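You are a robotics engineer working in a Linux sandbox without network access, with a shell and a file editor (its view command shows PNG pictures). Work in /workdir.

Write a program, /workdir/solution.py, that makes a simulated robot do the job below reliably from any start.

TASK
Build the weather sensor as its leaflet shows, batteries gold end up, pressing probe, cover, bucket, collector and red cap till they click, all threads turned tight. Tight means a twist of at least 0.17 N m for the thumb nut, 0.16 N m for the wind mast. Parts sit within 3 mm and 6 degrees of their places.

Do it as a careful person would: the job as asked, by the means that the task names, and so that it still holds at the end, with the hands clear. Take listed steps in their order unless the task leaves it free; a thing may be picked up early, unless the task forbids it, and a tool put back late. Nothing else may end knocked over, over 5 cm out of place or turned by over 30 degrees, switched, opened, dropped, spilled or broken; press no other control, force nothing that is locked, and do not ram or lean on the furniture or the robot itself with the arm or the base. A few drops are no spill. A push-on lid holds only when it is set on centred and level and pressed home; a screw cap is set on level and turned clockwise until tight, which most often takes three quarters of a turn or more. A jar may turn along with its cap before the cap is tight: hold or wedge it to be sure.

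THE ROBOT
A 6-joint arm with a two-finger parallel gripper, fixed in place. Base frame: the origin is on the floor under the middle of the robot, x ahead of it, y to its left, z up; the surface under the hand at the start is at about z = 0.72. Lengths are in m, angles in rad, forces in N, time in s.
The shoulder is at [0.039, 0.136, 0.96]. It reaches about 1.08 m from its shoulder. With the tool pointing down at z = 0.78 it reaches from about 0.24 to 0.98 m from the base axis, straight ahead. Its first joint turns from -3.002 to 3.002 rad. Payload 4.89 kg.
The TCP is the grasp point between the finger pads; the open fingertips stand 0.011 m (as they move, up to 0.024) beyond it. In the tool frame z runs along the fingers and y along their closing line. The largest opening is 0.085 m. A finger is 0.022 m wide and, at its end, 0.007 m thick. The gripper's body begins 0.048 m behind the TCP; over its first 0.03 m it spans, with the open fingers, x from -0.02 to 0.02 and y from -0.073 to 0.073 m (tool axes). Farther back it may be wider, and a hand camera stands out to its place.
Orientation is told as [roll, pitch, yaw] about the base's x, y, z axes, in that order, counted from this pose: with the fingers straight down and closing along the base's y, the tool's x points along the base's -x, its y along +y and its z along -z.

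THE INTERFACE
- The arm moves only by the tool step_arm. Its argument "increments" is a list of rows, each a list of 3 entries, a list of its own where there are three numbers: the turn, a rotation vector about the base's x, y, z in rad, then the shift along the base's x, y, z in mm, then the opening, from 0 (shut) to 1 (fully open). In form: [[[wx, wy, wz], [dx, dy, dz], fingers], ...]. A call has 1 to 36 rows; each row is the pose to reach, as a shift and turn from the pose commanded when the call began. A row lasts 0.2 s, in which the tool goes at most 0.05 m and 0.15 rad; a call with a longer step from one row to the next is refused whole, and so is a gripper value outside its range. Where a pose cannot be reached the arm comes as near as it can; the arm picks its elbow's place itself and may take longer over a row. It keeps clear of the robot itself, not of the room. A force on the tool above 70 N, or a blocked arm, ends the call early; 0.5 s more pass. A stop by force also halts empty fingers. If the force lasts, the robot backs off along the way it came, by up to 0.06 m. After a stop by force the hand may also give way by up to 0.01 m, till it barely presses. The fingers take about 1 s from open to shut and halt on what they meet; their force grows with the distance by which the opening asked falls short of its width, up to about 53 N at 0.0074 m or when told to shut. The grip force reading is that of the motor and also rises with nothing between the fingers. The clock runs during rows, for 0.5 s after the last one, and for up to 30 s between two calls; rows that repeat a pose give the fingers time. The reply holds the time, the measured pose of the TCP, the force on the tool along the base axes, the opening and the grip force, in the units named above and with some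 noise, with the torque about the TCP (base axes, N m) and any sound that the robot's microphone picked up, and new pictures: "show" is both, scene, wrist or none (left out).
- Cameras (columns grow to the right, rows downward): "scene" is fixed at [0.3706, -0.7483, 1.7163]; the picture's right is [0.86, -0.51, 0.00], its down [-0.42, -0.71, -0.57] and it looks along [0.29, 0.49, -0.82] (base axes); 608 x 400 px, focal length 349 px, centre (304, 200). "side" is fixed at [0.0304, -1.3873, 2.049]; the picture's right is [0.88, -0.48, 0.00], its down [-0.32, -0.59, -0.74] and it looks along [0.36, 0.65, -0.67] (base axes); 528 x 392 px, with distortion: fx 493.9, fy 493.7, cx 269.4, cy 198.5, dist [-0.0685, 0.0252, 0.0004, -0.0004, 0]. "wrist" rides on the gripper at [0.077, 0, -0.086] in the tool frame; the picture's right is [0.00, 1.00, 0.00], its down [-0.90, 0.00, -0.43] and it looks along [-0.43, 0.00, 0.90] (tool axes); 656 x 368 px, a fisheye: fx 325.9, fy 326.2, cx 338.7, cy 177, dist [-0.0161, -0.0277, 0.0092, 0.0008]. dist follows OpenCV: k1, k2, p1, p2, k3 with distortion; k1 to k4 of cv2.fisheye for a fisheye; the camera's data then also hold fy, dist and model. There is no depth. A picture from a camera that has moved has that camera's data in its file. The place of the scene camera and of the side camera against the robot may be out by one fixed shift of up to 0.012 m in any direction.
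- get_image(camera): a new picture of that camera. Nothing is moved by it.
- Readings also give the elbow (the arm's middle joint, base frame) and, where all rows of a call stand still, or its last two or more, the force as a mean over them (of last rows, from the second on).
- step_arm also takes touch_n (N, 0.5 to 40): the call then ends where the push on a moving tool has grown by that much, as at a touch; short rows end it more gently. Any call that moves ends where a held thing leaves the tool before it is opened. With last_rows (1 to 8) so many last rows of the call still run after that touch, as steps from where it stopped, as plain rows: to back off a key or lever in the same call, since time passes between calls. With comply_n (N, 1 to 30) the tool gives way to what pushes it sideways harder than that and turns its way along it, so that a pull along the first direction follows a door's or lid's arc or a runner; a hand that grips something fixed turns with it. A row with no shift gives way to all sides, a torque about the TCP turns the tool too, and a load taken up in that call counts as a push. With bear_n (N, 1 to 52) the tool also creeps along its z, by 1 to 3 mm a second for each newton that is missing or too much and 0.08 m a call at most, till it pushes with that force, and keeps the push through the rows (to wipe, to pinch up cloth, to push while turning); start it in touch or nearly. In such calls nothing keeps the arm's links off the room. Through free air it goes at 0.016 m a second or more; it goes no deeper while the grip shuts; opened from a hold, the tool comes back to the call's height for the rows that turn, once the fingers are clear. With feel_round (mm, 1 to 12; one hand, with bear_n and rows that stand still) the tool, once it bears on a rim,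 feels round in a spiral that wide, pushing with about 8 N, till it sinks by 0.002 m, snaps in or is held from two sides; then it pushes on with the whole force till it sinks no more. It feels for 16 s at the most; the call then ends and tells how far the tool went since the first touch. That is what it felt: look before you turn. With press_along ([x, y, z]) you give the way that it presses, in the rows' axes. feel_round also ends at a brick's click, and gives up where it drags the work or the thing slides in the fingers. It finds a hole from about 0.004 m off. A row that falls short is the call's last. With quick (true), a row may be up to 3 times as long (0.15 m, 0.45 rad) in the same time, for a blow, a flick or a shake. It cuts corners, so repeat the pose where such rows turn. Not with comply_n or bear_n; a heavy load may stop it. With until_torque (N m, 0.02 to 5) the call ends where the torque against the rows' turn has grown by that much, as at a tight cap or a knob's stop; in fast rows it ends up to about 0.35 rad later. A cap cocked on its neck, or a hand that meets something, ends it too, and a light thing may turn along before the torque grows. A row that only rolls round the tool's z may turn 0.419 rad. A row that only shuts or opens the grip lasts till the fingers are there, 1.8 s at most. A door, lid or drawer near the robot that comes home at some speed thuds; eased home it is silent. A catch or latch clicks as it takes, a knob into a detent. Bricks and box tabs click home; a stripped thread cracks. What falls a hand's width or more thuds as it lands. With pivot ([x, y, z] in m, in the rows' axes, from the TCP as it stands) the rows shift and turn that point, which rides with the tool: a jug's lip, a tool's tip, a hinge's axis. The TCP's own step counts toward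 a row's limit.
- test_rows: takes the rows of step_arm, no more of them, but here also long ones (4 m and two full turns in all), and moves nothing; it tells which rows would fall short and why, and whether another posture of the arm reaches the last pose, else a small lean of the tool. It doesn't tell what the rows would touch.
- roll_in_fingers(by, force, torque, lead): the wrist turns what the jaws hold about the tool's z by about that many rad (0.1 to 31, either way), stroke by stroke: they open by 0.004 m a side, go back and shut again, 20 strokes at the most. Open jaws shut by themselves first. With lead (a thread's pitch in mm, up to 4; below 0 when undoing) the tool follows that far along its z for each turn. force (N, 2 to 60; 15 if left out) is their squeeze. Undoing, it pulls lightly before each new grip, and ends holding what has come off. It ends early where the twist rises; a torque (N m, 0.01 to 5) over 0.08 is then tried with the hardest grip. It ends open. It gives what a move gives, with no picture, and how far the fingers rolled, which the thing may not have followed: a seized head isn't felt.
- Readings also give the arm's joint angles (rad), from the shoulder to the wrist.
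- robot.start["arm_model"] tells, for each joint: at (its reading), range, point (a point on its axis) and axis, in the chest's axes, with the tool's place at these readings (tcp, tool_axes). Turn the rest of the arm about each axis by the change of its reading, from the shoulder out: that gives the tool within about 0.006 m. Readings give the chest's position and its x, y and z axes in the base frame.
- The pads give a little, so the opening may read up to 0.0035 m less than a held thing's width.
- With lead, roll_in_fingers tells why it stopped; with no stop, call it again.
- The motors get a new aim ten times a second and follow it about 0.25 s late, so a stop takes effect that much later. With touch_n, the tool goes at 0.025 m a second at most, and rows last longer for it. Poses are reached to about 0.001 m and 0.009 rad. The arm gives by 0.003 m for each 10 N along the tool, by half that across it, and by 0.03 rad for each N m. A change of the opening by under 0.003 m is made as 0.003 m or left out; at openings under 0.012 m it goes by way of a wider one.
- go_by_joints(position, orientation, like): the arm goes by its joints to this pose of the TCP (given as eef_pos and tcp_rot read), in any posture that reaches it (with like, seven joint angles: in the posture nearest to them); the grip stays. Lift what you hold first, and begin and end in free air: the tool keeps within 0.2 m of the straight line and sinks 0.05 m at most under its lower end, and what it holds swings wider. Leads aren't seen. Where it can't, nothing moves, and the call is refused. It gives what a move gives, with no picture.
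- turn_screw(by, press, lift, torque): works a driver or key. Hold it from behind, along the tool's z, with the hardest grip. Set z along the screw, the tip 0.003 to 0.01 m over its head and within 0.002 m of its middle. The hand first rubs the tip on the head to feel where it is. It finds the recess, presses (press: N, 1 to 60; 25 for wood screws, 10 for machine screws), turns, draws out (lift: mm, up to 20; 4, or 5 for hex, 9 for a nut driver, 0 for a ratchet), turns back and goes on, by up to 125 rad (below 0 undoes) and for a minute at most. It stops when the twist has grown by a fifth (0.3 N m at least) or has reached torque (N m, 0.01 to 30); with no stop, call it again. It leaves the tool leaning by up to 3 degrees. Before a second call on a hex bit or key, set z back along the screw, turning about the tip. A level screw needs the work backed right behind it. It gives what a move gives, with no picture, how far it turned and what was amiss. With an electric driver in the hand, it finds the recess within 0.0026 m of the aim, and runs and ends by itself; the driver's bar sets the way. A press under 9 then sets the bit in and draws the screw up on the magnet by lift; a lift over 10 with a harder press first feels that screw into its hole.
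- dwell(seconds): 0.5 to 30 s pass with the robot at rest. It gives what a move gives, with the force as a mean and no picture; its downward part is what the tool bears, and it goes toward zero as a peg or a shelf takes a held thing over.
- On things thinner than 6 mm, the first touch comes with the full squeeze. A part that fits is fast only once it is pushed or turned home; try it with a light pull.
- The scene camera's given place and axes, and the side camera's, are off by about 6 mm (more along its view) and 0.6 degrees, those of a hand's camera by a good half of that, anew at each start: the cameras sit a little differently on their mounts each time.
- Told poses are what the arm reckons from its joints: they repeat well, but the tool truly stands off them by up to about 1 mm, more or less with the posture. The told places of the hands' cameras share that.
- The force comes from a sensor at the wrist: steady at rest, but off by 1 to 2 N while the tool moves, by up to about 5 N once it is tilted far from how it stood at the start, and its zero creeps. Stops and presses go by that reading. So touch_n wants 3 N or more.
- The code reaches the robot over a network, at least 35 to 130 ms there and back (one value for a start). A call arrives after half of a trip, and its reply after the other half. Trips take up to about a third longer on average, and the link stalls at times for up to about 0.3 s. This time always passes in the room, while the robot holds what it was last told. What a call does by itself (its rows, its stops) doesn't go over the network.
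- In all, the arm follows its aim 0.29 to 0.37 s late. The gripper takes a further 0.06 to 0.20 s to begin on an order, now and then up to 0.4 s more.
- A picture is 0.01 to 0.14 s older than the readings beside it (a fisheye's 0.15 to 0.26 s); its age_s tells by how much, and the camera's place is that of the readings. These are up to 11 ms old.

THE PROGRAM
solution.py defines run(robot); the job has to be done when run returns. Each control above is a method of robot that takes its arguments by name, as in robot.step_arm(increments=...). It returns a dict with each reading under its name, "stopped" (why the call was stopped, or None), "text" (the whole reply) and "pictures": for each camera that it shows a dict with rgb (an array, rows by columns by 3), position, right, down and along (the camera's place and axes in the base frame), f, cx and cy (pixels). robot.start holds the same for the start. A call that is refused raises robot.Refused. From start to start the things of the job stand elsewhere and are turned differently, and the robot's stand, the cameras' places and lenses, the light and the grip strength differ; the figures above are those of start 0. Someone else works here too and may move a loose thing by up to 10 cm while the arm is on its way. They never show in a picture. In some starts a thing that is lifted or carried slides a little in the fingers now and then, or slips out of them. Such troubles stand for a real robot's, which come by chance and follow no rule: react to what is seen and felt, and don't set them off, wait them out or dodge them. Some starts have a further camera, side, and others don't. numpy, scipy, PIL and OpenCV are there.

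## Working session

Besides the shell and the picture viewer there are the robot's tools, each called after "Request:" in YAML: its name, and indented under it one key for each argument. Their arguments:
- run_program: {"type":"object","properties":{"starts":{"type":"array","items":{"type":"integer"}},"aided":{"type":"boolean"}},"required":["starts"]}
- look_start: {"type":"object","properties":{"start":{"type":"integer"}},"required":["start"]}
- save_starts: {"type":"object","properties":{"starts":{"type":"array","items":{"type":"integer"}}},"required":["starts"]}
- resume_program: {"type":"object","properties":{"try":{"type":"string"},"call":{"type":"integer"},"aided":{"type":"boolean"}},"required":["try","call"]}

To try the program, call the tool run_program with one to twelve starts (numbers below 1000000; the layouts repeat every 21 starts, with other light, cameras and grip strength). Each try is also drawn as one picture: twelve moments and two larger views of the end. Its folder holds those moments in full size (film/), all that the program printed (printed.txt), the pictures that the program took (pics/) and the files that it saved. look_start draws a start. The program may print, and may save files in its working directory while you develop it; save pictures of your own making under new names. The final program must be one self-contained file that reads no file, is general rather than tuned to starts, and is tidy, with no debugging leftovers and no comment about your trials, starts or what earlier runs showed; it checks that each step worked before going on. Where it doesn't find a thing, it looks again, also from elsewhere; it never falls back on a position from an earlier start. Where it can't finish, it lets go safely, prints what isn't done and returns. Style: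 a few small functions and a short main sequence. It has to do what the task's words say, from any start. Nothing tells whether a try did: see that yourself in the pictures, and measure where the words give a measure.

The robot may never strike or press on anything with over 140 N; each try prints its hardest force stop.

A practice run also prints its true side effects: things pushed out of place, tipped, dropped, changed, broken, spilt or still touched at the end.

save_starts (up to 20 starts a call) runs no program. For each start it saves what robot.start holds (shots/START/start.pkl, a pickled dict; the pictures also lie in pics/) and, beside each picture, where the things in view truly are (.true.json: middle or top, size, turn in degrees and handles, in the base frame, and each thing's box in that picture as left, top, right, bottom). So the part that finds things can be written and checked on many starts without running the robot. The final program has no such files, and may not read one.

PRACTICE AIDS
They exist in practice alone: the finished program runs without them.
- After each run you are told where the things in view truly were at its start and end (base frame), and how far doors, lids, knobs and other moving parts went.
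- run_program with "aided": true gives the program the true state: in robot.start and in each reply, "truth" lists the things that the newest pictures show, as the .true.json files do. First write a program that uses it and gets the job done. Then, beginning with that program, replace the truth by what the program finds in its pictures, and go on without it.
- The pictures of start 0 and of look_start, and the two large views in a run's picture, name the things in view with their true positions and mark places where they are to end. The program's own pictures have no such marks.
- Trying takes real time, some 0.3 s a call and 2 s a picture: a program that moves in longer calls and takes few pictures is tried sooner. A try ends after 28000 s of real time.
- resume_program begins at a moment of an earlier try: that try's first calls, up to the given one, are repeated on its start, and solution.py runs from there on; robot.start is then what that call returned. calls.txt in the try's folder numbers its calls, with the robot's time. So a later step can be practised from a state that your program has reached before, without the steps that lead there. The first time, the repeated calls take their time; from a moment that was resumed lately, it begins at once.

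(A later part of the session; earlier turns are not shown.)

Request:
run_program:
  starts: [25,27,29,32,35,39,40,41]
  aided: true

```text
start 25: the program ran to its end; ended at 4507 s after 1687 calls; force stops 0; side effects: none; picture: runs/021_start25/film.png
truly, at the start (base frame, m): sensor bracket middle [0.723, -0.07, 0.791], turned -90.0 degrees; shield plate middle [0.569, 0.129, 0.728], turned 161.0 degrees; shield plate middle [0.617, 0.363, 0.728], turned 93.0 degrees; shield plate middle [0.52, 0.385, 0.728], turned -15.0 degrees; shield plate middle [0.732, 0.439, 0.728], turned 50.0 degrees; shield plate middle [0.638, 0.252, 0.728], turned 167.0 degrees; solar roof middle [0.755, 0.257, 0.727], turned 91.0 degrees; green battery middle [0.827, 0.209, 0.745], turned -129.0 degrees; green battery middle [0.828, -0.188, 0.745], turned 124.0 degrees; green battery middle [0.588, -0.545, 0.745], turned -105.0 degrees; wind vane middle [0.525, -0.485, 0.733], turned -92.0 degrees; cup rotor middle [0.624, -0.379, 0.742], turned -106.0 degrees; leaf guard middle [0.792, -0.504, 0.733], turned 127.0 degrees; temperature probe middle [0.591, 0.053, 0.728], turned 41.0 degrees; thumb nut middle [0.833, -0.081, 0.728], turned -94.0 degrees; thumb nut middle [0.613, -0.258, 0.728], turned 37.0 degrees
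truly, at the end (base frame, m): sensor bracket middle [0.723, -0.07, 0.791], turned -90.0 degrees; shield plate middle [0.721, 0.064, 0.782], turned 90.0 degrees; shield plate middle [0.722, 0.065, 0.797], turned -90.0 degrees; shield plate middle [0.721, 0.065, 0.827], turned -90.0 degrees; shield plate middle [0.721, 0.064, 0.812], turned -89.0 degrees; shield plate middle [0.721, 0.065, 0.767], turned 91.0 degrees; solar roof middle [0.721, 0.065, 0.842], turned -89.0 degrees; green battery middle [0.722, -0.036, 0.785], turned 172.0 degrees; green battery middle [0.743, -0.035, 0.785], turned -161.0 degrees; green battery middle [0.702, -0.036, 0.785], turned -20.0 degrees; wind vane middle [0.723, -0.114, 0.903], turned -90.0 degrees; cup rotor middle [0.603, -0.186, 0.76], turned -96.0 degrees; leaf guard middle [0.724, -0.205, 0.84], turned 148.0 degrees; temperature probe middle [0.722, 0.065, 0.787], turned -173.0 degrees; thumb nut middle [0.721, 0.099, 0.857], turned -149.0 degrees; thumb nut middle [0.722, 0.031, 0.857], turned 50.0 degrees
built 20/20; rotor

start 27: the program ran to its end; ended at 4771 s after 1823 calls; force stops 0; side effects: none; picture: runs/021_start27/film.png
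truly, at the start (base frame, m): sensor bracket middle [0.608, -0.329, 0.791], turned -134.0 degrees; shield plate middle [0.579, -0.126, 0.728], turned -120.0 degrees; shield plate middle [0.81, 0.019, 0.728], turned -52.0 degrees; shield plate middle [0.875, 0.122, 0.728], turned 106.0 degrees; shield plate middle [0.818, -0.266, 0.728], turned -137.0 degrees; shield plate middle [0.936, 0.036, 0.728], turned 51.0 degrees; solar roof middle [0.948, -0.201, 0.727], turned 20.0 degrees; green battery middle [0.63, -0.428, 0.745], turned 13.0 degrees; green battery middle [0.483, -0.185, 0.745], turned -89.0 degrees; green battery middle [0.608, -0.484, 0.745], turned 112.0 degrees; wind vane middle [0.168, -0.466, 0.733], turned -132.0 degrees; cup rotor middle [0.272, -0.522, 0.742], turned 63.0 degrees; leaf guard middle [0.304, -0.692, 0.733], turned 109.0 degrees; temperature probe middle [0.341, -0.428, 0.728], turned 16.0 degrees; thumb nut middle [0.754, -0.363, 0.728], turned 164.0 degrees; thumb nut middle [0.709, -0.426, 0.728], turned 49.0 degrees
truly, at the end (base frame, m): sensor bracket middle [0.608, -0.329, 0.791], turned -134.0 degrees; shield plate middle [0.702, -0.233, 0.767], turned -134.0 degrees; shield plate middle [0.702, -0.233, 0.782], turned 46.0 degrees; shield plate middle [0.702, -0.233, 0.812], turned -134.0 degrees; shield plate middle [0.701, -0.233, 0.827], turned 46.0 degrees; shield plate middle [0.702, -0.233, 0.797], turned 46.0 degrees; solar roof middle [0.702, -0.233, 0.842], turned 46.0 degrees; green battery middle [0.632, -0.304, 0.785], turned 77.0 degrees; green battery middle [0.617, -0.289, 0.785], turned -67.0 degrees; green battery middle [0.647, -0.318, 0.785], turned -81.0 degrees; wind vane middle [0.507, -0.305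, 0.733], turned -134.0 degrees; cup rotor middle [0.272, -0.522, 0.742], turned 63.0 degrees; leaf guard middle [0.378, -0.661, 0.734], turned 138.0 degrees; temperature probe middle [0.702, -0.233, 0.787], turned -48.0 degrees; thumb nut middle [0.725, -0.208, 0.857], turned 140.0 degrees; thumb nut middle [0.678, -0.257, 0.857], turned 27.0 degrees
built 20/20; guard; vane

start 29: the program ran to its end; ended at 5884 s after 2267 calls; force stops 1, the hardest at 79 N; side effects: none; picture: runs/021_start29/film.png
truly, at the start (base frame, m): sensor bracket middle [0.534, 0.251, 0.791], turned -45.0 degrees; shield plate middle [0.332, 0.242, 0.728], turned -57.0 degrees; shield plate middle [0.154, 0.311, 0.728], turned -13.0 degrees; shield plate middle [0.081, 0.434, 0.728], turned 0.0 degrees; shield plate middle [0.404, 0.623, 0.728], turned -165.0 degrees; shield plate middle [0.209, 0.518, 0.728], turned -169.0 degrees; solar roof middle [0.284, 0.421, 0.727], turned 102.0 degrees; green battery middle [0.643, 0.277, 0.745], turned -69.0 degrees; green battery middle [0.706, 0.312, 0.745], turned 72.0 degrees; green battery middle [0.606, 0.312, 0.745], turned -125.0 degrees; wind vane middle [0.766, -0.177, 0.733], turned -120.0 degrees; cup rotor middle [0.69, -0.042, 0.742], turned -50.0 degrees; leaf guard middle [0.943, -0.02, 0.733], turned -98.0 degrees; temperature probe middle [0.405, 0.095, 0.728], turned 117.0 degrees; thumb nut middle [0.555, 0.427, 0.728], turned 135.0 degrees; thumb nut middle [0.43, 0.178, 0.728], turned 162.0 degrees
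truly, at the end (base frame, m): sensor bracket middle [0.534, 0.251, 0.791], turned -45.0 degrees; shield plate middle [0.438, 0.346, 0.767], turned 135.0 degrees; shield plate middle [0.438, 0.346, 0.782], turned -45.0 degrees; shield plate middle [0.438, 0.346, 0.812], turned -45.0 degrees; shield plate middle [0.438, 0.346, 0.827], turned 135.0 degrees; shield plate middle [0.438, 0.346, 0.797], turned 135.0 degrees; solar roof middle [0.438, 0.346, 0.842], turned -45.0 degrees; green battery middle [0.509, 0.276, 0.785], turned -99.0 degrees; green battery middle [0.495, 0.26, 0.785], turned 124.0 degrees; green battery middle [0.523, 0.291, 0.785], turned -146.0 degrees; wind vane middle [0.565, 0.22, 0.903], turned -45.0 degrees; cup rotor middle [0.569, 0.217, 0.939], turned -45.0 degrees; leaf guard middle [0.943, -0.02, 0.733], turned -98.0 degrees; temperature probe middle [0.438, 0.346, 0.788], turned -143.0 degrees; thumb nut middle [0.414, 0.37, 0.857], turned 107.0 degrees; thumb nut middle [0.462, 0.322, 0.857], turned 29.0 degrees
built 20/20; collector

start 32: the program ran to its end; ended at 4792 s after 1772 calls; force stops 0; side effects: ws tip on the floor; picture: runs/021_start32/film.png
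truly, at the start (base frame, m): sensor bracket middle [0.726, -0.324, 0.791], turned 47.0 degrees; shield plate middle [0.677, -0.086, 0.728], turned -122.0 degrees; shield plate middle [0.768, 0.003, 0.728], turned -141.0 degrees; shield plate middle [0.9, 0.121, 0.728], turned -129.0 degrees; shield plate middle [0.859, -0.046, 0.728], turned 71.0 degrees; shield plate middle [0.95, 0.05, 0.728], turned -142.0 degrees; solar roof middle [0.962, -0.113, 0.727], turned 165.0 degrees; green battery middle [0.586, -0.524, 0.745], turned 0.0 degrees; green battery middle [0.749, -0.177, 0.745], turned 140.0 degrees; green battery middle [0.385, -0.544, 0.745], turned -137.0 degrees; wind vane middle [0.294, -0.399, 0.733], turned -149.0 degrees; cup rotor middle [0.461, -0.61, 0.742], turned -76.0 degrees; leaf guard middle [0.318, -0.517, 0.733], turned 139.0 degrees; temperature probe middle [0.662, -0.244, 0.728], turned -126.0 degrees; thumb nut middle [0.944, -0.26, 0.728], turned -116.0 degrees; thumb nut middle [0.747, -0.433, 0.728], turned 38.0 degrees
truly, at the end (base frame, m): sensor bracket middle [0.726, -0.324, 0.791], turned 47.0 degrees; shield plate middle [0.633, -0.422, 0.768], turned 46.0 degrees; shield plate middle [0.633, -0.421, 0.813], turned 46.0 degrees; shield plate middle [0.65, -0.239, 0.738], turned 29.0 degrees; shield plate middle [0.633, -0.422, 0.782], turned -133.0 degrees; shield plate middle [0.633, -0.421, 0.797], turned 46.0 degrees; solar roof middle [0.962, -0.113, 0.727], turned 165.0 degrees; green battery middle [0.717, -0.363, 0.785], turned -179.0 degrees; green battery middle [0.702, -0.35, 0.785], turned 157.0 degrees; green battery middle [0.687, -0.336, 0.785], turned -104.0 degrees; wind vane middle [0.757, -0.291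, 0.903], turned 46.0 degrees; cup rotor middle [0.757, -0.308, 0.939], turned -68.0 degrees; leaf guard middle [0.819, -0.226, 0.84], turned -174.0 degrees; temperature probe middle [0.633, -0.421, 0.787], turned 54.0 degrees; thumb nut middle [0.944, -0.26, 0.728], turned -116.0 degrees; thumb nut middle [0.76, -0.386, 0.728], turned -153.0 degrees
built 20/20; plate; cap

start 35: the program ran to its end; ended at 4890 s after 1889 calls; force stops 0; side effects: ws pack was pushed out of place; picture: runs/021_start35/film.png
truly, at the start (base frame, m): sensor bracket middle [0.534, 0.18, 0.791], turned -45.0 degrees; shield plate middle [0.612, 0.308, 0.728], turned 136.0 degrees; shield plate middle [0.354, 0.108, 0.728], turned 129.0 degrees; shield plate middle [0.211, 0.306, 0.728], turned 119.0 degrees; shield plate middle [0.421, 0.525, 0.728], turned -59.0 degrees; shield plate middle [0.121, 0.404, 0.728], turned 76.0 degrees; solar roof middle [0.305, 0.382, 0.727], turned 160.0 degrees; green battery middle [0.359, 0.228, 0.745], turned -115.0 degrees; green battery middle [0.634, 0.221, 0.745], turned -119.0 degrees; green battery middle [0.696, 0.18, 0.745], turned 20.0 degrees; wind vane middle [0.699, -0.265, 0.733], turned 137.0 degrees; cup rotor middle [0.744, -0.146, 0.742], turned 43.0 degrees; leaf guard middle [0.92, -0.06, 0.733], turned -47.0 degrees; temperature probe middle [0.722, -0.041, 0.728], turned -119.0 degrees; thumb nut middle [0.458, 0.137, 0.728], turned -131.0 degrees; thumb nut middle [0.439, 0.049, 0.728], turned -5.0 degrees
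truly, at the end (base frame, m): sensor bracket middle [0.534, 0.18, 0.791], turned -45.0 degrees; shield plate middle [0.438, 0.275, 0.767], turned 135.0 degrees; shield plate middle [0.439, 0.276, 0.782], turned 135.0 degrees; shield plate middle [0.438, 0.275, 0.797], turned -45.0 degrees; shield plate middle [0.439, 0.275, 0.827], turned 135.0 degrees; shield plate middle [0.438, 0.275, 0.812], turned -45.0 degrees; solar roof middle [0.438, 0.275, 0.842], turned 135.0 degrees; green battery middle [0.508, 0.205, 0.785], turned -145.0 degrees; green battery middle [0.523, 0.22, 0.785], turned -35.0 degrees; green battery middle [0.494, 0.191, 0.785], turned 81.0 degrees; wind vane middle [0.699, -0.265, 0.733], turned 137.0 degrees; cup rotor middle [0.744, -0.146, 0.742], turned 43.0 degrees; leaf guard middle [0.92, -0.06, 0.733], turned -47.0 degrees; temperature probe middle [0.438, 0.276, 0.787], turned -39.0 degrees; thumb nut middle [0.414, 0.3, 0.857], turned -100.0 degrees; thumb nut middle [0.462, 0.252, 0.857], turned -31.0 degrees
built 20/20; collector; mast

start 39: the program ran to its end; ended at 4219 s after 1643 calls; force stops 0; side effects: none; picture: runs/021_start39/film.png
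truly, at the start (base frame, m): sensor bracket middle [0.707, 0.135, 0.791], turned -91.0 degrees; shield plate middle [0.532, 0.283, 0.728], turned -78.0 degrees; shield plate middle [0.536, 0.404, 0.728], turned -96.0 degrees; shield plate middle [0.533, 0.627, 0.728], turned 96.0 degrees; shield plate middle [0.634, 0.449, 0.728], turned 62.0 degrees; shield plate middle [0.768, 0.657, 0.728], turned 4.0 degrees; solar roof middle [0.823, 0.249, 0.727], turned 86.0 degrees; green battery middle [0.62, 0.179, 0.745], turned -84.0 degrees; green battery middle [0.795, 0.115, 0.745], turned -159.0 degrees; green battery middle [0.834, 0.023, 0.745], turned -1.0 degrees; wind vane middle [0.506, -0.252, 0.733], turned -77.0 degrees; cup rotor middle [0.614, -0.2, 0.742], turned -98.0 degrees; leaf guard middle [0.823, -0.279, 0.733], turned 156.0 degrees; temperature probe middle [0.515, 0.496, 0.728], turned -22.0 degrees; thumb nut middle [0.837, 0.095, 0.728], turned -174.0 degrees; thumb nut middle [0.78, 0.395, 0.728], turned -27.0 degrees
truly, at the end (base frame, m): 
built 20/20; collector; rotor

start 40: the program ran to its end; ended at 4280 s after 1710 calls; force stops 0; side effects: none; picture: runs/021_start40/film.png
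truly, at the start (base frame, m): sensor bracket middle [0.534, 0.251, 0.791], turned -45.0 degrees; shield plate middle [0.377, 0.208, 0.728], turned -24.0 degrees; shield plate middle [0.198, 0.357, 0.728], turned -29.0 degrees; shield plate middle [0.059, 0.421, 0.728], turned -89.0 degrees; shield plate middle [0.281, 0.646, 0.728], turned -167.0 degrees; shield plate middle [0.335, 0.497, 0.728], turned 48.0 degrees; solar roof middle [0.569, 0.364, 0.727], turned -49.0 degrees; green battery middle [0.714, 0.254, 0.745], turned 78.0 degrees; green battery middle [0.685, 0.08, 0.745], turned -150.0 degrees; green battery middle [0.852, -0.042, 0.745], turned 123.0 degrees; wind vane middle [0.677, -0.155, 0.733], turned -38.0 degrees; cup rotor middle [0.69, -0.033, 0.742], turned -46.0 degrees; leaf guard middle [0.951, -0.01, 0.733], turned -35.0 degrees; temperature probe middle [0.425, 0.108, 0.728], turned 103.0 degrees; thumb nut middle [0.161, 0.563, 0.728], turned -97.0 degrees; thumb nut middle [0.441, 0.5, 0.728], turned -20.0 degrees
truly, at the end (base frame, m): sensor bracket middle [0.534, 0.251, 0.791], turned -45.0 degrees; shield plate middle [0.438, 0.346, 0.767], turned -44.0 degrees; shield plate middle [0.439, 0.346, 0.797], turned -45.0 degrees; shield plate middle [0.439, 0.346, 0.827], turned 135.0 degrees; shield plate middle [0.438, 0.346, 0.812], turned 136.0 degrees; shield plate middle [0.438, 0.347, 0.782], turned -45.0 degrees; solar roof middle [0.438, 0.346, 0.842], turned -45.0 degrees; green battery middle [0.509, 0.276, 0.785], turned 30.0 degrees; green battery middle [0.494, 0.261, 0.785], turned -138.0 degrees; green battery middle [0.524, 0.291, 0.785], turned -153.0 degrees; wind vane middle [0.565, 0.221, 0.903], turned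 -45.0 degrees; cup rotor middle [0.57, 0.217, 0.939], turned -41.0 degrees; leaf guard middle [0.629, 0.156, 0.84], turned -21.0 degrees; temperature probe middle [0.438, 0.346, 0.787], turned 73.0 degrees; thumb nut middle [0.462, 0.322, 0.857], turned -163.0 degrees; thumb nut middle [0.414, 0.37, 0.857], turned -19.0 degrees
built 20/20

start 41: the program ran to its end; ended at 4356 s after 1657 calls; force stops 0; side effects: none; picture: runs/021_start41/film.png
truly, at the start (base frame, m): sensor bracket middle [0.655, 0.2, 0.791], turned -90.0 degrees; shield plate middle [0.516, 0.34, 0.728], turned -1.0 degrees; shield plate middle [0.8, 0.578, 0.728], turned 117.0 degrees; shield plate middle [0.474, 0.665, 0.728], turned 106.0 degrees; shield plate middle [0.77, 0.466, 0.728], turned 169.0 degrees; shield plate middle [0.597, 0.626, 0.728], turned -82.0 degrees; solar roof middle [0.658, 0.475, 0.727], turned -90.0 degrees; green battery middle [0.774, 0.34, 0.745], turned -133.0 degrees; green battery middle [0.481, 0.462, 0.745], turned 144.0 degrees; green battery middle [0.778, 0.116, 0.745], turned -171.0 degrees; wind vane middle [0.462, -0.175, 0.733], turned -91.0 degrees; cup rotor middle [0.561, -0.098, 0.742], turned 179.0 degrees; leaf guard middle [0.835, -0.226, 0.733], turned 53.0 degrees; temperature probe middle [0.553, 0.444, 0.728], turned -115.0 degrees; thumb nut middle [0.697, 0.712, 0.728], turned 98.0 degrees; thumb nut middle [0.801, 0.272, 0.728], turned -78.0 degrees
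truly, at the end (base frame, m): sensor bracket middle [0.655, 0.2, 0.791], turned -90.0 degrees; shield plate middle [0.655, 0.335, 0.767], turned 90.0 degrees; shield plate middle [0.655, 0.335, 0.827], turned -90.0 degrees; shield plate middle [0.655, 0.335, 0.797], turned 90.0 degrees; shield plate middle [0.655, 0.335, 0.812], turned 90.0 degrees; shield plate middle [0.655, 0.335, 0.782], turned -90.0 degrees; solar roof middle [0.655, 0.335, 0.842], turned 90.0 degrees; green battery middle [0.677, 0.235, 0.785], turned -77.0 degrees; green battery middle [0.634, 0.234, 0.785], turned 129.0 degrees; green battery middle [0.655, 0.235, 0.785], turned -111.0 degrees; wind vane middle [0.771, 0.174, 0.73], turned 114.0 degrees; cup rotor middle [0.561, -0.098, 0.742], turned 179.0 degrees; leaf guard middle [0.654, 0.065, 0.84], turned 88.0 degrees; temperature probe middle [0.655, 0.335, 0.787], turned -144.0 degrees; thumb nut middle [0.655, 0.301, 0.857], turned 41.0 degrees; thumb nut middle [0.655, 0.369, 0.857], turned -105.0 degrees
built 20/20; vane
```

```bash
cd /workdir && ls runs | tail -20 && wc -l src/*.py && for s in 25 27 29 32 35 39 40 41; do echo "== $s"; grep -E ' FAILED|!!|leant|Traceback' runs/021_start$s/trace.txt | cut -c1-170 | tail -30; done
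```

```text
019_start3
019_start7
020_start0
020_start11
020_start18
020_start2
020_start20
020_start4
020_start5
020_start6
020_start8
020_start9
021_start25
021_start27
021_start29
021_start32
021_start35
021_start39
021_start40
021_start41
  181 src/a_geometry.py
  130 src/b_shapes.py
  113 src/c_arm.py
  154 src/d_camera.py
  246 src/e_find.py
  372 src/f_plan.py
  127 src/g_look.py
  132 src/h_handle.py
  265 src/i_build.py
 1720 total
== 25
!! probe: test drop
!! plate: test drop
!! plate: test drop
!! plate: test drop
!! plate: test drop
!! plate: test drop
!! nut: test drop
!! nut: test drop
!! battery: test drop
!! battery: test drop
!! battery: test drop
!! cover: test drop
!! bucket: test drop
!! guard: test drop
!! mast: test drop
!! rotor: test drop
!! rotor: the rotor is not where it was
!! rotor: the rotor is not where it was
!! rotor: the rotor is not where it was
 FAILED rotor
== 27
!! probe: test drop
!! plate: test drop
!! plate: test drop
!! plate: test drop
!! plate: test drop
!! plate: test drop
!! battery: test drop
!! battery: test drop
!! cover: the cover is not where it was
!! cover: test drop
!! bucket: test drop
!! collector: test drop
!! guard: test drop
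!! guard: the guard is not where it was
!! guard: the guard is not where it was
!! guard: the guard is not where it was
 FAILED guard
!! mast: test drop
!! vane: test drop
!! vane: the vane cannot be taken
!! vane: the vane cannot be taken
!! vane: the vane cannot be taken
 FAILED vane
== 29
!! probe: test drop
!! plate: test drop
!! plate: test drop
!! plate: test drop
!! roof: test drop
!! nut: test drop
!! nut: test drop
!! battery: test drop
!! battery: test drop
!! battery: test drop
!! cover: test drop
!! bucket: test drop
!! collector: test drop
!! collector: the collector cannot be taken
!! collector: the collector cannot be taken
!! collector: the collector cannot be taken
 FAILED collector
!! mast: test drop
!! vane: test drop
!! rotor: test drop
!! cap: test drop
== 32
!! probe: the probe is not where it was
!! probe: test drop
!! plate: test drop
!! plate: test drop
!! plate: test drop
!! plate: the plate is not where it was
!! plate: test drop
!! plate: test drop
!! plate: the plate is not where it was
!! plate: the plate is not where it was
!! plate: the plate is not where it was
 FAILED plate
!! cover: test drop
!! bucket: test drop
!! mast: test drop
!! vane: test drop
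!! rotor: test drop
!! cap: test drop
!! cap: no cap is to be seen
!! cap: no cap is to be seen
!! cap: the camera cannot get a view
 FAILED cap
== 35
!! probe: test drop
!! plate: test drop
!! plate: test drop
!! plate: test drop
!! plate: test drop
!! plate: the plate does not go on
!! plate: test drop
!! roof: test drop
!! nut: test drop
!! nut: test drop
!! battery: test drop
!! battery: test drop
!! cover: test drop
!! bucket: test drop
!! collector: test drop
!! collector: the collector does not click
!! collector: the collector does not click
!! collector: the collector does not click
 FAILED collector
!! mast: test drop
!! mast: the mast is not where it was
!! mast: the mast is not where it was
!! mast: the mast is not where it was
 FAILED mast
== 39
!! probe: test drop
!! plate: test drop
!! plate: test drop
!! plate: test drop
!! plate: test drop
!! plate: test drop
!! roof: test drop
!! nut: test drop
!! battery: test drop
!! battery: test drop
!! cover: test drop
!! bucket: test drop
!! collector: test drop
!! collector: the collector does not click
!! collector: the collector does not click
!! collector: the collector does not click
 FAILED collector
!! mast: test drop
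!! vane: test drop
!! rotor: test drop
!! rotor: the fingers cannot get at the rotor
!! rotor: the fingers cannot get at the rotor
!! rotor: the fingers cannot get at the rotor
 FAILED rotor
== 40
!! probe: test drop
!! plate: test drop
!! plate: test drop
!! plate: test drop
!! plate: test drop
!! roof: test drop
!! nut: test drop
!! nut: test drop
!! battery: test drop
!! battery: test drop
!! battery: test drop
!! cover: test drop
!! bucket: test drop
!! collector: test drop
!! guard: test drop
!! vane: test drop
!! rotor: test drop
!! cap: test drop
== 41
!! probe: test drop
!! plate: test drop
!! plate: test drop
!! plate: test drop
!! plate: test drop
!! roof: test drop
!! nut: test drop
!! battery: test drop
!! battery: test drop
!! cover: test drop
!! bucket: test drop
!! collector: test drop
!! guard: test drop
!! mast: test drop
!! vane: test drop
!! vane: the vane is not where it was
!! vane: the vane is not where it was
!! vane: the vane is not where it was
 FAILED vane
```

```bash
cd /workdir && cat src/a_geometry.py src/b_shapes.py src/c_arm.py
```

```text
"""Builds the weather sensor of the leaflet.

Every thing is modelled as a few convex pieces. The models serve to find the things in the wrist
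camera's pictures, to measure their poses from their outlines, and to keep the arm clear of them.
"""
from contextlib import suppress
from functools import cache, cached_property, partial
from itertools import groupby, islice, product
from typing import NamedTuple

import cv2
import numpy as np
from scipy.ndimage import gaussian_filter
from scipy.sparse.csgraph import dijkstra
from scipy.spatial import ConvexHull
from scipy.spatial.transform import Rotation

MM, DEG = 1e-3, np.pi / 180
X, Y, Z = np.eye(3)


class Trouble(Exception):
    """A step that did not work out."""


# ---------------------------------------------------------------- poses (4 x 4 matrices, metres)

def shift(*offset):
    pose = np.eye(4)
    pose[:3, 3] = np.ravel(offset)
    return pose


def turn(rotvec):
    pose = np.eye(4)
    pose[:3, :3] = cv2.Rodrigues(np.asarray(rotvec, float))[0]
    return pose


def inverse(pose):
    return np.linalg.inv(pose)


def carry(pose, points):
    return points @ pose[:3, :3].T + pose[:3, 3]


def nudge(pose, step):
    """The pose shifted by step[:3] and turned about its own origin by step[3:], in base axes."""
    moved = turn(step[3:]) @ pose
    moved[:3, 3] = pose[:3, 3] + step[:3]
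    return moved


def gap(start, end):
    """The step that nudges start to end."""
    rotvec = Rotation.from_matrix(end[:3, :3] @ start[:3, :3].T).as_rotvec()
    return np.r_[end[:3, 3] - start[:3, 3], rotvec]


def length(vectors):
    return np.linalg.norm(vectors, axis=-1)


def unit(vectors):
    return vectors / (length(vectors)[..., None] + 1e-12)


def angle_between(a, b):
    return np.arccos(np.clip(a @ b, -1, 1))


def plumb(axis):
    """The least turn that makes a direction point up."""
    return turn(unit(np.cross(axis, Z) + 1e-9 * X) * angle_between(axis, Z))


def depth_within(corners, spots):
    """How far spots of the plane lie within the convex hull of some corners (below 0: outside)."""
    hull = cv2.convexHull(np.float32(corners))
    return np.array([cv2.pointPolygonTest(hull, spot, True) for spot in spots.tolist()])


def raised(pose, height):
    return shift(0, 0, height) @ pose


def backed(tool, distance):
    return tool @ shift(0, 0, -distance)


# ---------------------------------------------------------------- solids

class Piece:
    """A convex solid of one colour, given by its corners in mm."""

    def __init__(self, colour, *corners):
        self.colour = colour
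        self.points = np.vstack(corners) * MM
        hull = ConvexHull(self.points)
        self.planes, self.volume = np.unique(hull.equations.round(7), axis=0), hull.volume
        self.middle = (self.points.min(0) + self.points.max(0)) / 2
        self.radius = length(self.points - self.middle).max()

    def entry(self, origin, rays):
        """How far each ray goes till it enters the piece (inf where it misses)."""
        depth = np.full(len(rays), np.inf)
        to = self.middle - origin
        near = np.flatnonzero(to @ to - np.maximum(rays @ to, 0) ** 2 < self.radius ** 2)
        if len(near):
            slope = rays[near] @ self.planes[:, :3].T + 1e-12
            cross = -(self.planes @ np.r_[origin, 1]) / slope
            enter = np.where(slope < 0, cross, 0).max(1)
            leave = np.where(slope > 0, cross, np.inf).min(1)
            depth[near] = np.where(enter < leave, enter, np.inf)
        return depth


class Body:
    """A shape (a list of pieces) at a pose."""

    def __init__(self, kind, pieces, pose):
        self.kind, self.pieces, self.pose = kind, pieces, pose

    def at(self, pose):
        return Body(self.kind, self.pieces, pose)

    @cached_property
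    def corners(self):
        return [carry(self.pose, piece.points) for piece in self.pieces]

    @cached_property
    def points(self):
        return np.vstack(self.corners)

    @cached_property
    def middle(self):
        return carry(self.pose, np.mean([piece.middle for piece in self.pieces], axis=0))

    @cached_property
    def core(self):
        """The lowest and highest coordinates of the biggest piece that has a colour of its own."""
        return self.bounds[np.argmax([piece.volume * (piece.colour != 'mixed') for piece in self.pieces])]

    @property
    def upright(self):
        return self.pose[2, 2] > 0.998

    @cached_property
    def solids(self):
        back = inverse(self.pose)
        return [(corners, piece.planes @ back) for corners, piece in zip(self.corners, self.pieces)]

    @cached_property
    def bounds(self):
        return np.array([(corners.min(0), corners.max(0)) for corners in self.corners])


def first_hit(origin, rays, bodies):
    """For each ray the number of the first piece on its way, among all pieces (-1 for none), and its distance."""
    depth, number, count = np.full(len(rays), np.inf), np.full(len(rays), -1), 0
    for body in bodies:
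        start, along = carry(inverse(body.pose), origin), rays @ body.pose[:3, :3]
        for piece in body.pieces:
            entry = piece.entry(start, along)
            closer = entry < depth
            depth[closer], number[closer] = entry[closer], count
            count += 1
    return number, depth


def clearance(these, those, enough=0.02):
    """A lower bound of the distance between two groups of bodies, up to what is enough."""
    def beyond(a, b):
        return ((a[0] @ b[1][:, :3].T).min(0) + b[1][:, 3]).max()

    a, b = (np.vstack([body.bounds for body in group]) for group in (these, those))
    apart = np.maximum(a[:, None, 0] - b[None, :, 1], b[None, :, 0] - a[:, None, 1]).max(2)
    a, b = ([solid for body in group for solid in body.solids] for group in (these, those))
    return min([enough] + [max(apart[i, j], beyond(a[i], b[j]), beyond(b[j], a[i]))
                           for i, j in np.argwhere(apart < enough)])


# ---------------------------------------------------------------- shapes (mm, upright, foot at 0)

def oval(a, b, z, at=(0, 0), power=2.0, corners=40):
    angle = np.arange(corners) * 2 * np.pi / corners
    c, s = np.cos(angle), np.sin(angle)
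    return np.c_[at[0] + a * np.sign(c) * abs(c) ** (2 / power),
                 at[1] + b * np.sign(s) * abs(s) ** (2 / power), np.full(corners, z)]


def lathe(*profile, at=(0, 0), corners=32):
    """Corners of a round solid through (radius, height) pairs."""
    return np.vstack([oval(r, r, z, at, corners=corners) for r, z in profile])


def hole(radius, z, at=(0, 0), colour='hole'):
    """The mouth of a hole in a top face."""
    return Piece(colour, lathe((radius, z), (radius, z + 0.05), at=at, corners=24))


def both(value):
    return -value, value


def box(xs, ys, zs):
    return np.array(list(product(xs, ys, zs)), float)


def slab(x, y, zs, rounding):
    """Corners of a box with rounded edges."""
    core = box(both(x - rounding), both(y - rounding), (zs[0] + rounding, zs[1] - rounding))
    outward = np.sign(core - core.mean(0))[:, None] * unit(box((0, 1), (0, 1), (0, 1))[1:])
    return (core[:, None] + rounding * outward).reshape(-1, 3)


def dish(top):
    return Piece('white', oval(48, 28.1, 0, power=2.77), oval(48, 28.1, 6.7, power=2.77),
                 oval(43.7, 23.8, top, power=2.77))


def wall_sector(number):
    rings = lathe((41, 67), (43, 67), (41, 85.3), (42.9, 85.3), corners=56).reshape(4, 56, 3)
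    return Piece('white', *np.roll(rings, -4 * number, axis=1)[:, :5])


def rotor_arm(angle):
    cup = lathe(*[(14.8 * np.cos(a), 14.8 * np.sin(a)) for a in (0, .4, .8, 1.2, 1.5)], corners=16)
    cup = carry(shift(50, 2.7, 17.3) @ turn(90 * DEG * X), cup)
    return [Piece('black', carry(turn(angle * Z), corners))
            for corners in (box((0, 37), both(1.6), (15.7, 18.9)), cup)]


SHAPES = {
    'bracket': [Piece('grey', slab(195.1, 55.1, (1.7, 14.6), 3.8)),
                Piece('white', slab(190, 48, (6.6, 39.8), 4.2)),
                Piece('grey', lathe((11.9, 40), (11.9, 48), at=(-135, 0))),
                Piece('grey', box((-48, -22), both(32.9), (40, 65.4))),
                *[hole(7.7, 65.4, (-35, y)) for y in (-21, 0, 21)],
                Piece('grey', lathe((39.2, 40), (39.2, 45), (36.8, 48.8), at=(134.8, 0))),
                hole(33, 48.8, (134.8, 0), 'mixed'),
                Piece('mixed', lathe((5, 40), (5, 57), at=(37, 0))),
                *[Piece('mixed', lathe((3, 40), (3, 142), at=(x, 0))) for x in (-169, -101)]],
    'probe': [Piece('yellow', lathe((6.6, 0), (7.9, 1.7), (7.9, 34.2))),
              Piece('bronze', lathe((6.6, 34.2), (6.6, 52.4), (4.8, 54.4)))],
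    'plate': [dish(11.3), hole(13.2, 11.3), hole(13.2, -0.05),
              *[Piece('white', lathe((6.5, 11.3), (6.5, 14.8), at=(x, 0))) for x in both(34)],
              *[hole(3.6, z, (x, 0)) for x in both(34) for z in (14.8, -0.05)]],
    'roof': [dish(13.7), Piece('navy', box(both(17.8), both(14.8), (13.7, 13.8))),
             *[hole(3.6, z, (x, 0)) for x in both(34) for z in (13.7, -0.05)]],
    'nut': [Piece('black', lathe((8, 0), (12.3, 3.1), (12.3, 15.2))), hole(3.1, 15.2), hole(3.1, -0.05)],
    'battery': [Piece('green', lathe((6, 0), (7, 1.8), (7, 36.4))),
                Piece('gold', lathe((7.1, 36.4), (7.1, 47.9))), hole(7.1, 47.9, colour='grey')],
    'cover': [Piece('grey', slab(36.7, 16.8, (0, 56.2), 2)), Piece('hole', box(both(34), both(14), (-0.05, 0)))],
    'bucket': [Piece('blue', box(both(26), both(11), (0, 8))), Piece('blue', box(both(1), both(11), (8, 26))),
               *[Piece('blue', box(both(26), ys, (8, 15.1)), box([0], ys, [27.1])) for ys in ((-11, -9), (9, 11))]],
    'collector': [Piece('white', lathe((43.1, 0), (43, 67.4), corners=56)), *map(wall_sector, range(14))],
    'guard': [Piece('black', lathe((38.8, 0), (38.8, 2.2))), Piece('black', lathe((7, 2.2), (7, 27)))],
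    'mast': [Piece('grey', lathe((15, 0), (15, 21.8), (11, 28.5))),
             Piece('grey', lathe((11, 28.5), (11, 130))),
             Piece('mixed', lathe((5.5, 130), (5.5, 157))), Piece('mixed', lathe((3, 157), (3, 209)))],
    'vane': [Piece('black', lathe((10.9, 0), (10.9, 25.4))), hole(6.2, 25.4),
             Piece('black', box((-34.5, 42), both(2), (9, 15.8))),
             Piece('yellow', carry(shift(0, 0, 12.4) @ turn(90 * DEG * Y),
                                   lathe((6.6, -34.5), (6.6, -52.4), (0.5, -68.5)))),
             Piece('red', box([42], both(1.5), (9.4, 15.4)), box((56, 83.6), both(1.5), (0.7, 24.1)))],
    'rotor': [Piece('black', lathe((10.6, 0), (10.6, 43.6))), hole(3.6, 43.6),
              *[piece for third in range(3) for piece in rotor_arm(120 * DEG * third)]],
    'cap': [Piece('red', lathe((8.8, 0), (8.8, 13), (3.9, 18.2)))],
    'block': [Piece('mixed', box(both(60), both(16.5), (0, 18))), *[hole(8, 18, (x, 0)) for x in (-43, 0, 43)]],
    'leaflet': [Piece('white', box(both(210), (0, 1), [0]), box(both(210), (150, 151), [285])),
                Piece('white', box(both(210), (3, 150), (0, 5)))],
    'table': [Piece('wood', box(both(2000), both(2000), (-50, 0)))],
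    'stand': [Piece('black', box((-140, 165), (-225, 145), (0, 805))),
              Piece('black', lathe((45, 805), (45, 1600), at=(-95, -180), corners=12))],
}


# The turn in degrees after which a part looks the same again; round parts are tried every 15.
PERIODS = dict(plate=180, roof=180, cover=180, bucket=180, block=180, rotor=120, vane=360, bracket=360, leaflet=360)


def thing(kind, pose=np.eye(4)):
    return Body(kind, SHAPES[kind], pose)


def tip(width):
    """How far the fingertips stand beyond the TCP at an opening."""
    return np.interp(width / MM, [25, 40, 56, 70, 85], [24, 22.6, 19.7, 16.2, 11.1]) * MM


@cache
def hand_shape(width):
    """The gripper in the tool frame at an opening in mm: fingers, links, body and camera."""
    def ys(side, inner, outer):
        return side * (width / 2 + inner), side * (width / 2 + outer)

    end = tip(width * MM) / MM
    return [*[Piece('hand', box(both(11), ys(side, 0, 7), [end]),
                    box(both(11), ys(side, 0, 14), (end - 16, end - 40))) for side in both(1)],
            *[Piece('hand', box(both(20), ys(side, 2, 31), (end - 58, end - 43)),
                    box(both(20), (side * 5, side * (63 + width / 8)), (-97, -70))) for side in both(1)],
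            Piece('hand', box(both(20), both(38), (-80, -48))),
            Piece('hand', lathe((50, -300), (50, -200), (42, -110), (38, -78), corners=16)),
            Piece('hand', box((-62, 0), both(20), (-125, -78))),
            Piece('hand', box((64, 96), both(16), (-116, -88)), box([40], both(10), (-150, -120)))]


def hand(tool, width, pieces=slice(None)):
    return Body('hand', hand_shape(round(width / MM))[pieces], tool)


# ---------------------------------------------------------------- the arm

SHOULDER = np.array([0.06, 0, 0.96])
UPPER, FORE, SIDE, WRIST, FLANGE = 0.425, 0.392, 0.134, 0.1, 0.242
JOINT_LIMITS = np.array([(-2.65, -1.25, 0.09, 0.85, 0.35, -2.99), (2.65, 1.94, 2.8, 4.25, 2.75, 2.99)])
DOWN = np.diag([-1.0, 1, -1, 1])
FULL_OPENING = 0.0853
HINDRANCES = ('out of reach', 'leant on something')
ROW = np.array([0.045, 0.135])
LINKS = [[Piece('arm', carry(turn(90 * DEG * X), lathe((65, -205), (65, -70), corners=12)),
                lathe((58, 0), (58, 480), at=(0, 138), corners=12))],
         [Piece('arm', lathe((45, -70), (66, -40), (66, 400), (58, 430), (35, 455), (5, 464), at=(0, 8), corners=20)),
          Piece('arm', carry(shift(0, 0, 392) @ turn(-90 * DEG * X), lathe((52, 0), (52, 134), corners=12)))],
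         [Piece('arm', carry(shift(0, 134, 0) @ turn(90 * DEG * Y), lathe((52, -60), (52, 100), corners=12)))]]


def frames(joints):
    """The poses of upper arm, forearm, wrist and tool."""
    upper = shift(SHOULDER) @ turn(joints[0] * Z) @ turn(joints[1] * Y)
    fore = upper @ shift(0, 0, UPPER) @ turn(joints[2] * Y)
    wrist = fore @ shift(0, 0, FORE) @ turn(-joints[3] * Y)
    flange = wrist @ shift(WRIST, SIDE, 0) @ turn((np.pi / 2 - joints[4]) * X) @ turn(-joints[5] * Z)
    return upper, fore, wrist, flange @ DOWN @ shift(0, 0, FLANGE)


def joints_for(tool, spare=0.0):
    """The joint angles that put the tool at a pose with the elbow up and some rad to spare, or None."""
    x, y, z = backed(tool, FLANGE)[:3, 3] - SHOULDER
    if np.hypot(x, y) < 1.5 * SIDE:
        return None
    swing = np.arctan2(y, x) - np.arcsin(SIDE / np.hypot(x, y))
    r = turn(-swing * Z) @ tool @ DOWN
    pitch, lean, roll = np.arctan2(r[0, 2], r[2, 2]), np.arccos(np.clip(-r[1, 2], -1, 1)), np.arctan2(r[1, 0], r[1, 1])
    out, up = np.sqrt(x * x + y * y - SIDE ** 2) - WRIST * np.cos(pitch), z + WRIST * np.sin(pitch)
    elbow = np.arccos(np.clip((out ** 2 + up ** 2 - UPPER ** 2 - FORE ** 2) / (2 * UPPER * FORE), -1, 1))
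    lift = np.arctan2(out, up) - np.arctan2(FORE * np.sin(elbow), UPPER + FORE * np.cos(elbow))
    joints = np.array([swing, lift, elbow, lift + elbow - pitch, lean, -roll])
    return joints if np.all((JOINT_LIMITS[0] + spare < joints) & (joints < JOINT_LIMITS[1] - spare)) else None


def sweep(start, end):
    """Joint angles from start to end, so close together that each makes one row."""
    count = 1
    while True:
        way = np.linspace(start, end, count + 1)
        tools = [frames(joints)[3] for joints in way]
        longest = max((length(gap(a, b).reshape(2, 3)) / ROW).max() for a, b in zip(tools, tools[1:]))
        if longest <= 1:
            return list(way[1:])
        count = int(count * longest) + 1


def paced(poses, pace):
    """Poses along a chain of poses, so far apart that each makes a row of pace metres at most."""
    steps = [gap(a, b) for a, b in zip(poses, poses[1:])]
    rows = np.r_[0, np.cumsum([(length(step.reshape(2, 3)) / (pace, ROW[1])).max() + 1e-6 for step in steps])]
    places = np.interp(np.linspace(0, rows[-1], int(rows[-1]) + 2)[1:-1], rows, range(len(poses)))
    return [nudge(poses[int(place)], steps[int(place)] * (place % 1)) for place in places] + [poses[-1]]


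class Arm:
    """Moves the robot and keeps track of the pose that it was last told."""

    def __init__(self, robot):
        self.robot, self.reading = robot, robot.start
        self.aim, self.asked, self.clicked = self.pose, FULL_OPENING, False

    @property
    def pose(self):
        pose = shift(self.reading['eef_pos'])
        pose[:3, :3] = Rotation.from_euler('xyz', self.reading['tcp_rot']).as_matrix()
        return pose @ DOWN

    @property
    def joints(self):
        return np.delete(self.reading['joint angles'], 2)

    @property
    def width(self):
        return self.reading['opening']

    def note(self, reading):
        """Takes in the reply to a call that leaves the aim where the tool is."""
        self.reading = reading
        self.aim = self.pose
        return reading['text']

    def follow(self, poses, width=None, **options):
        """Runs through the poses, a row each. Returns why it stopped early, or None."""
        self.asked = self.asked if width is None else width
        fingers = float(np.clip(self.asked / FULL_OPENING, 0, 1))
        while poses:
            steps = [gap(self.aim, pose) for pose in poses[:36]]
            count = next((i for i, step in enumerate(steps) if length(step[3:]) > 2.9), len(steps))
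            rows = [[step[3:].tolist(), (step[:3] / MM).tolist(), fingers] for step in steps[:count]]
            self.reading = self.robot.step_arm(increments=rows, **options)
            self.aim, poses = poses[count - 1], poses[count:]
            self.clicked |= 'snap' in self.reading['text']
            stop = self.reading['stopped'] or next((words for words in HINDRANCES if words in self.reading['text']), None)
            if stop:
                self.note(self.reading)
                return stop
        if length(gap(self.aim, self.pose)[:3]) > 2.5 * MM and length(self.reading['wrist_force']) < 4:
            self.note(self.reading)
        return None

    def line(self, goal, pace=ROW[0], **options):
        return self.follow(paced([self.aim, goal], pace), **options)

    def grip(self, width):
        return self.follow([self.aim] * 2, width)
```

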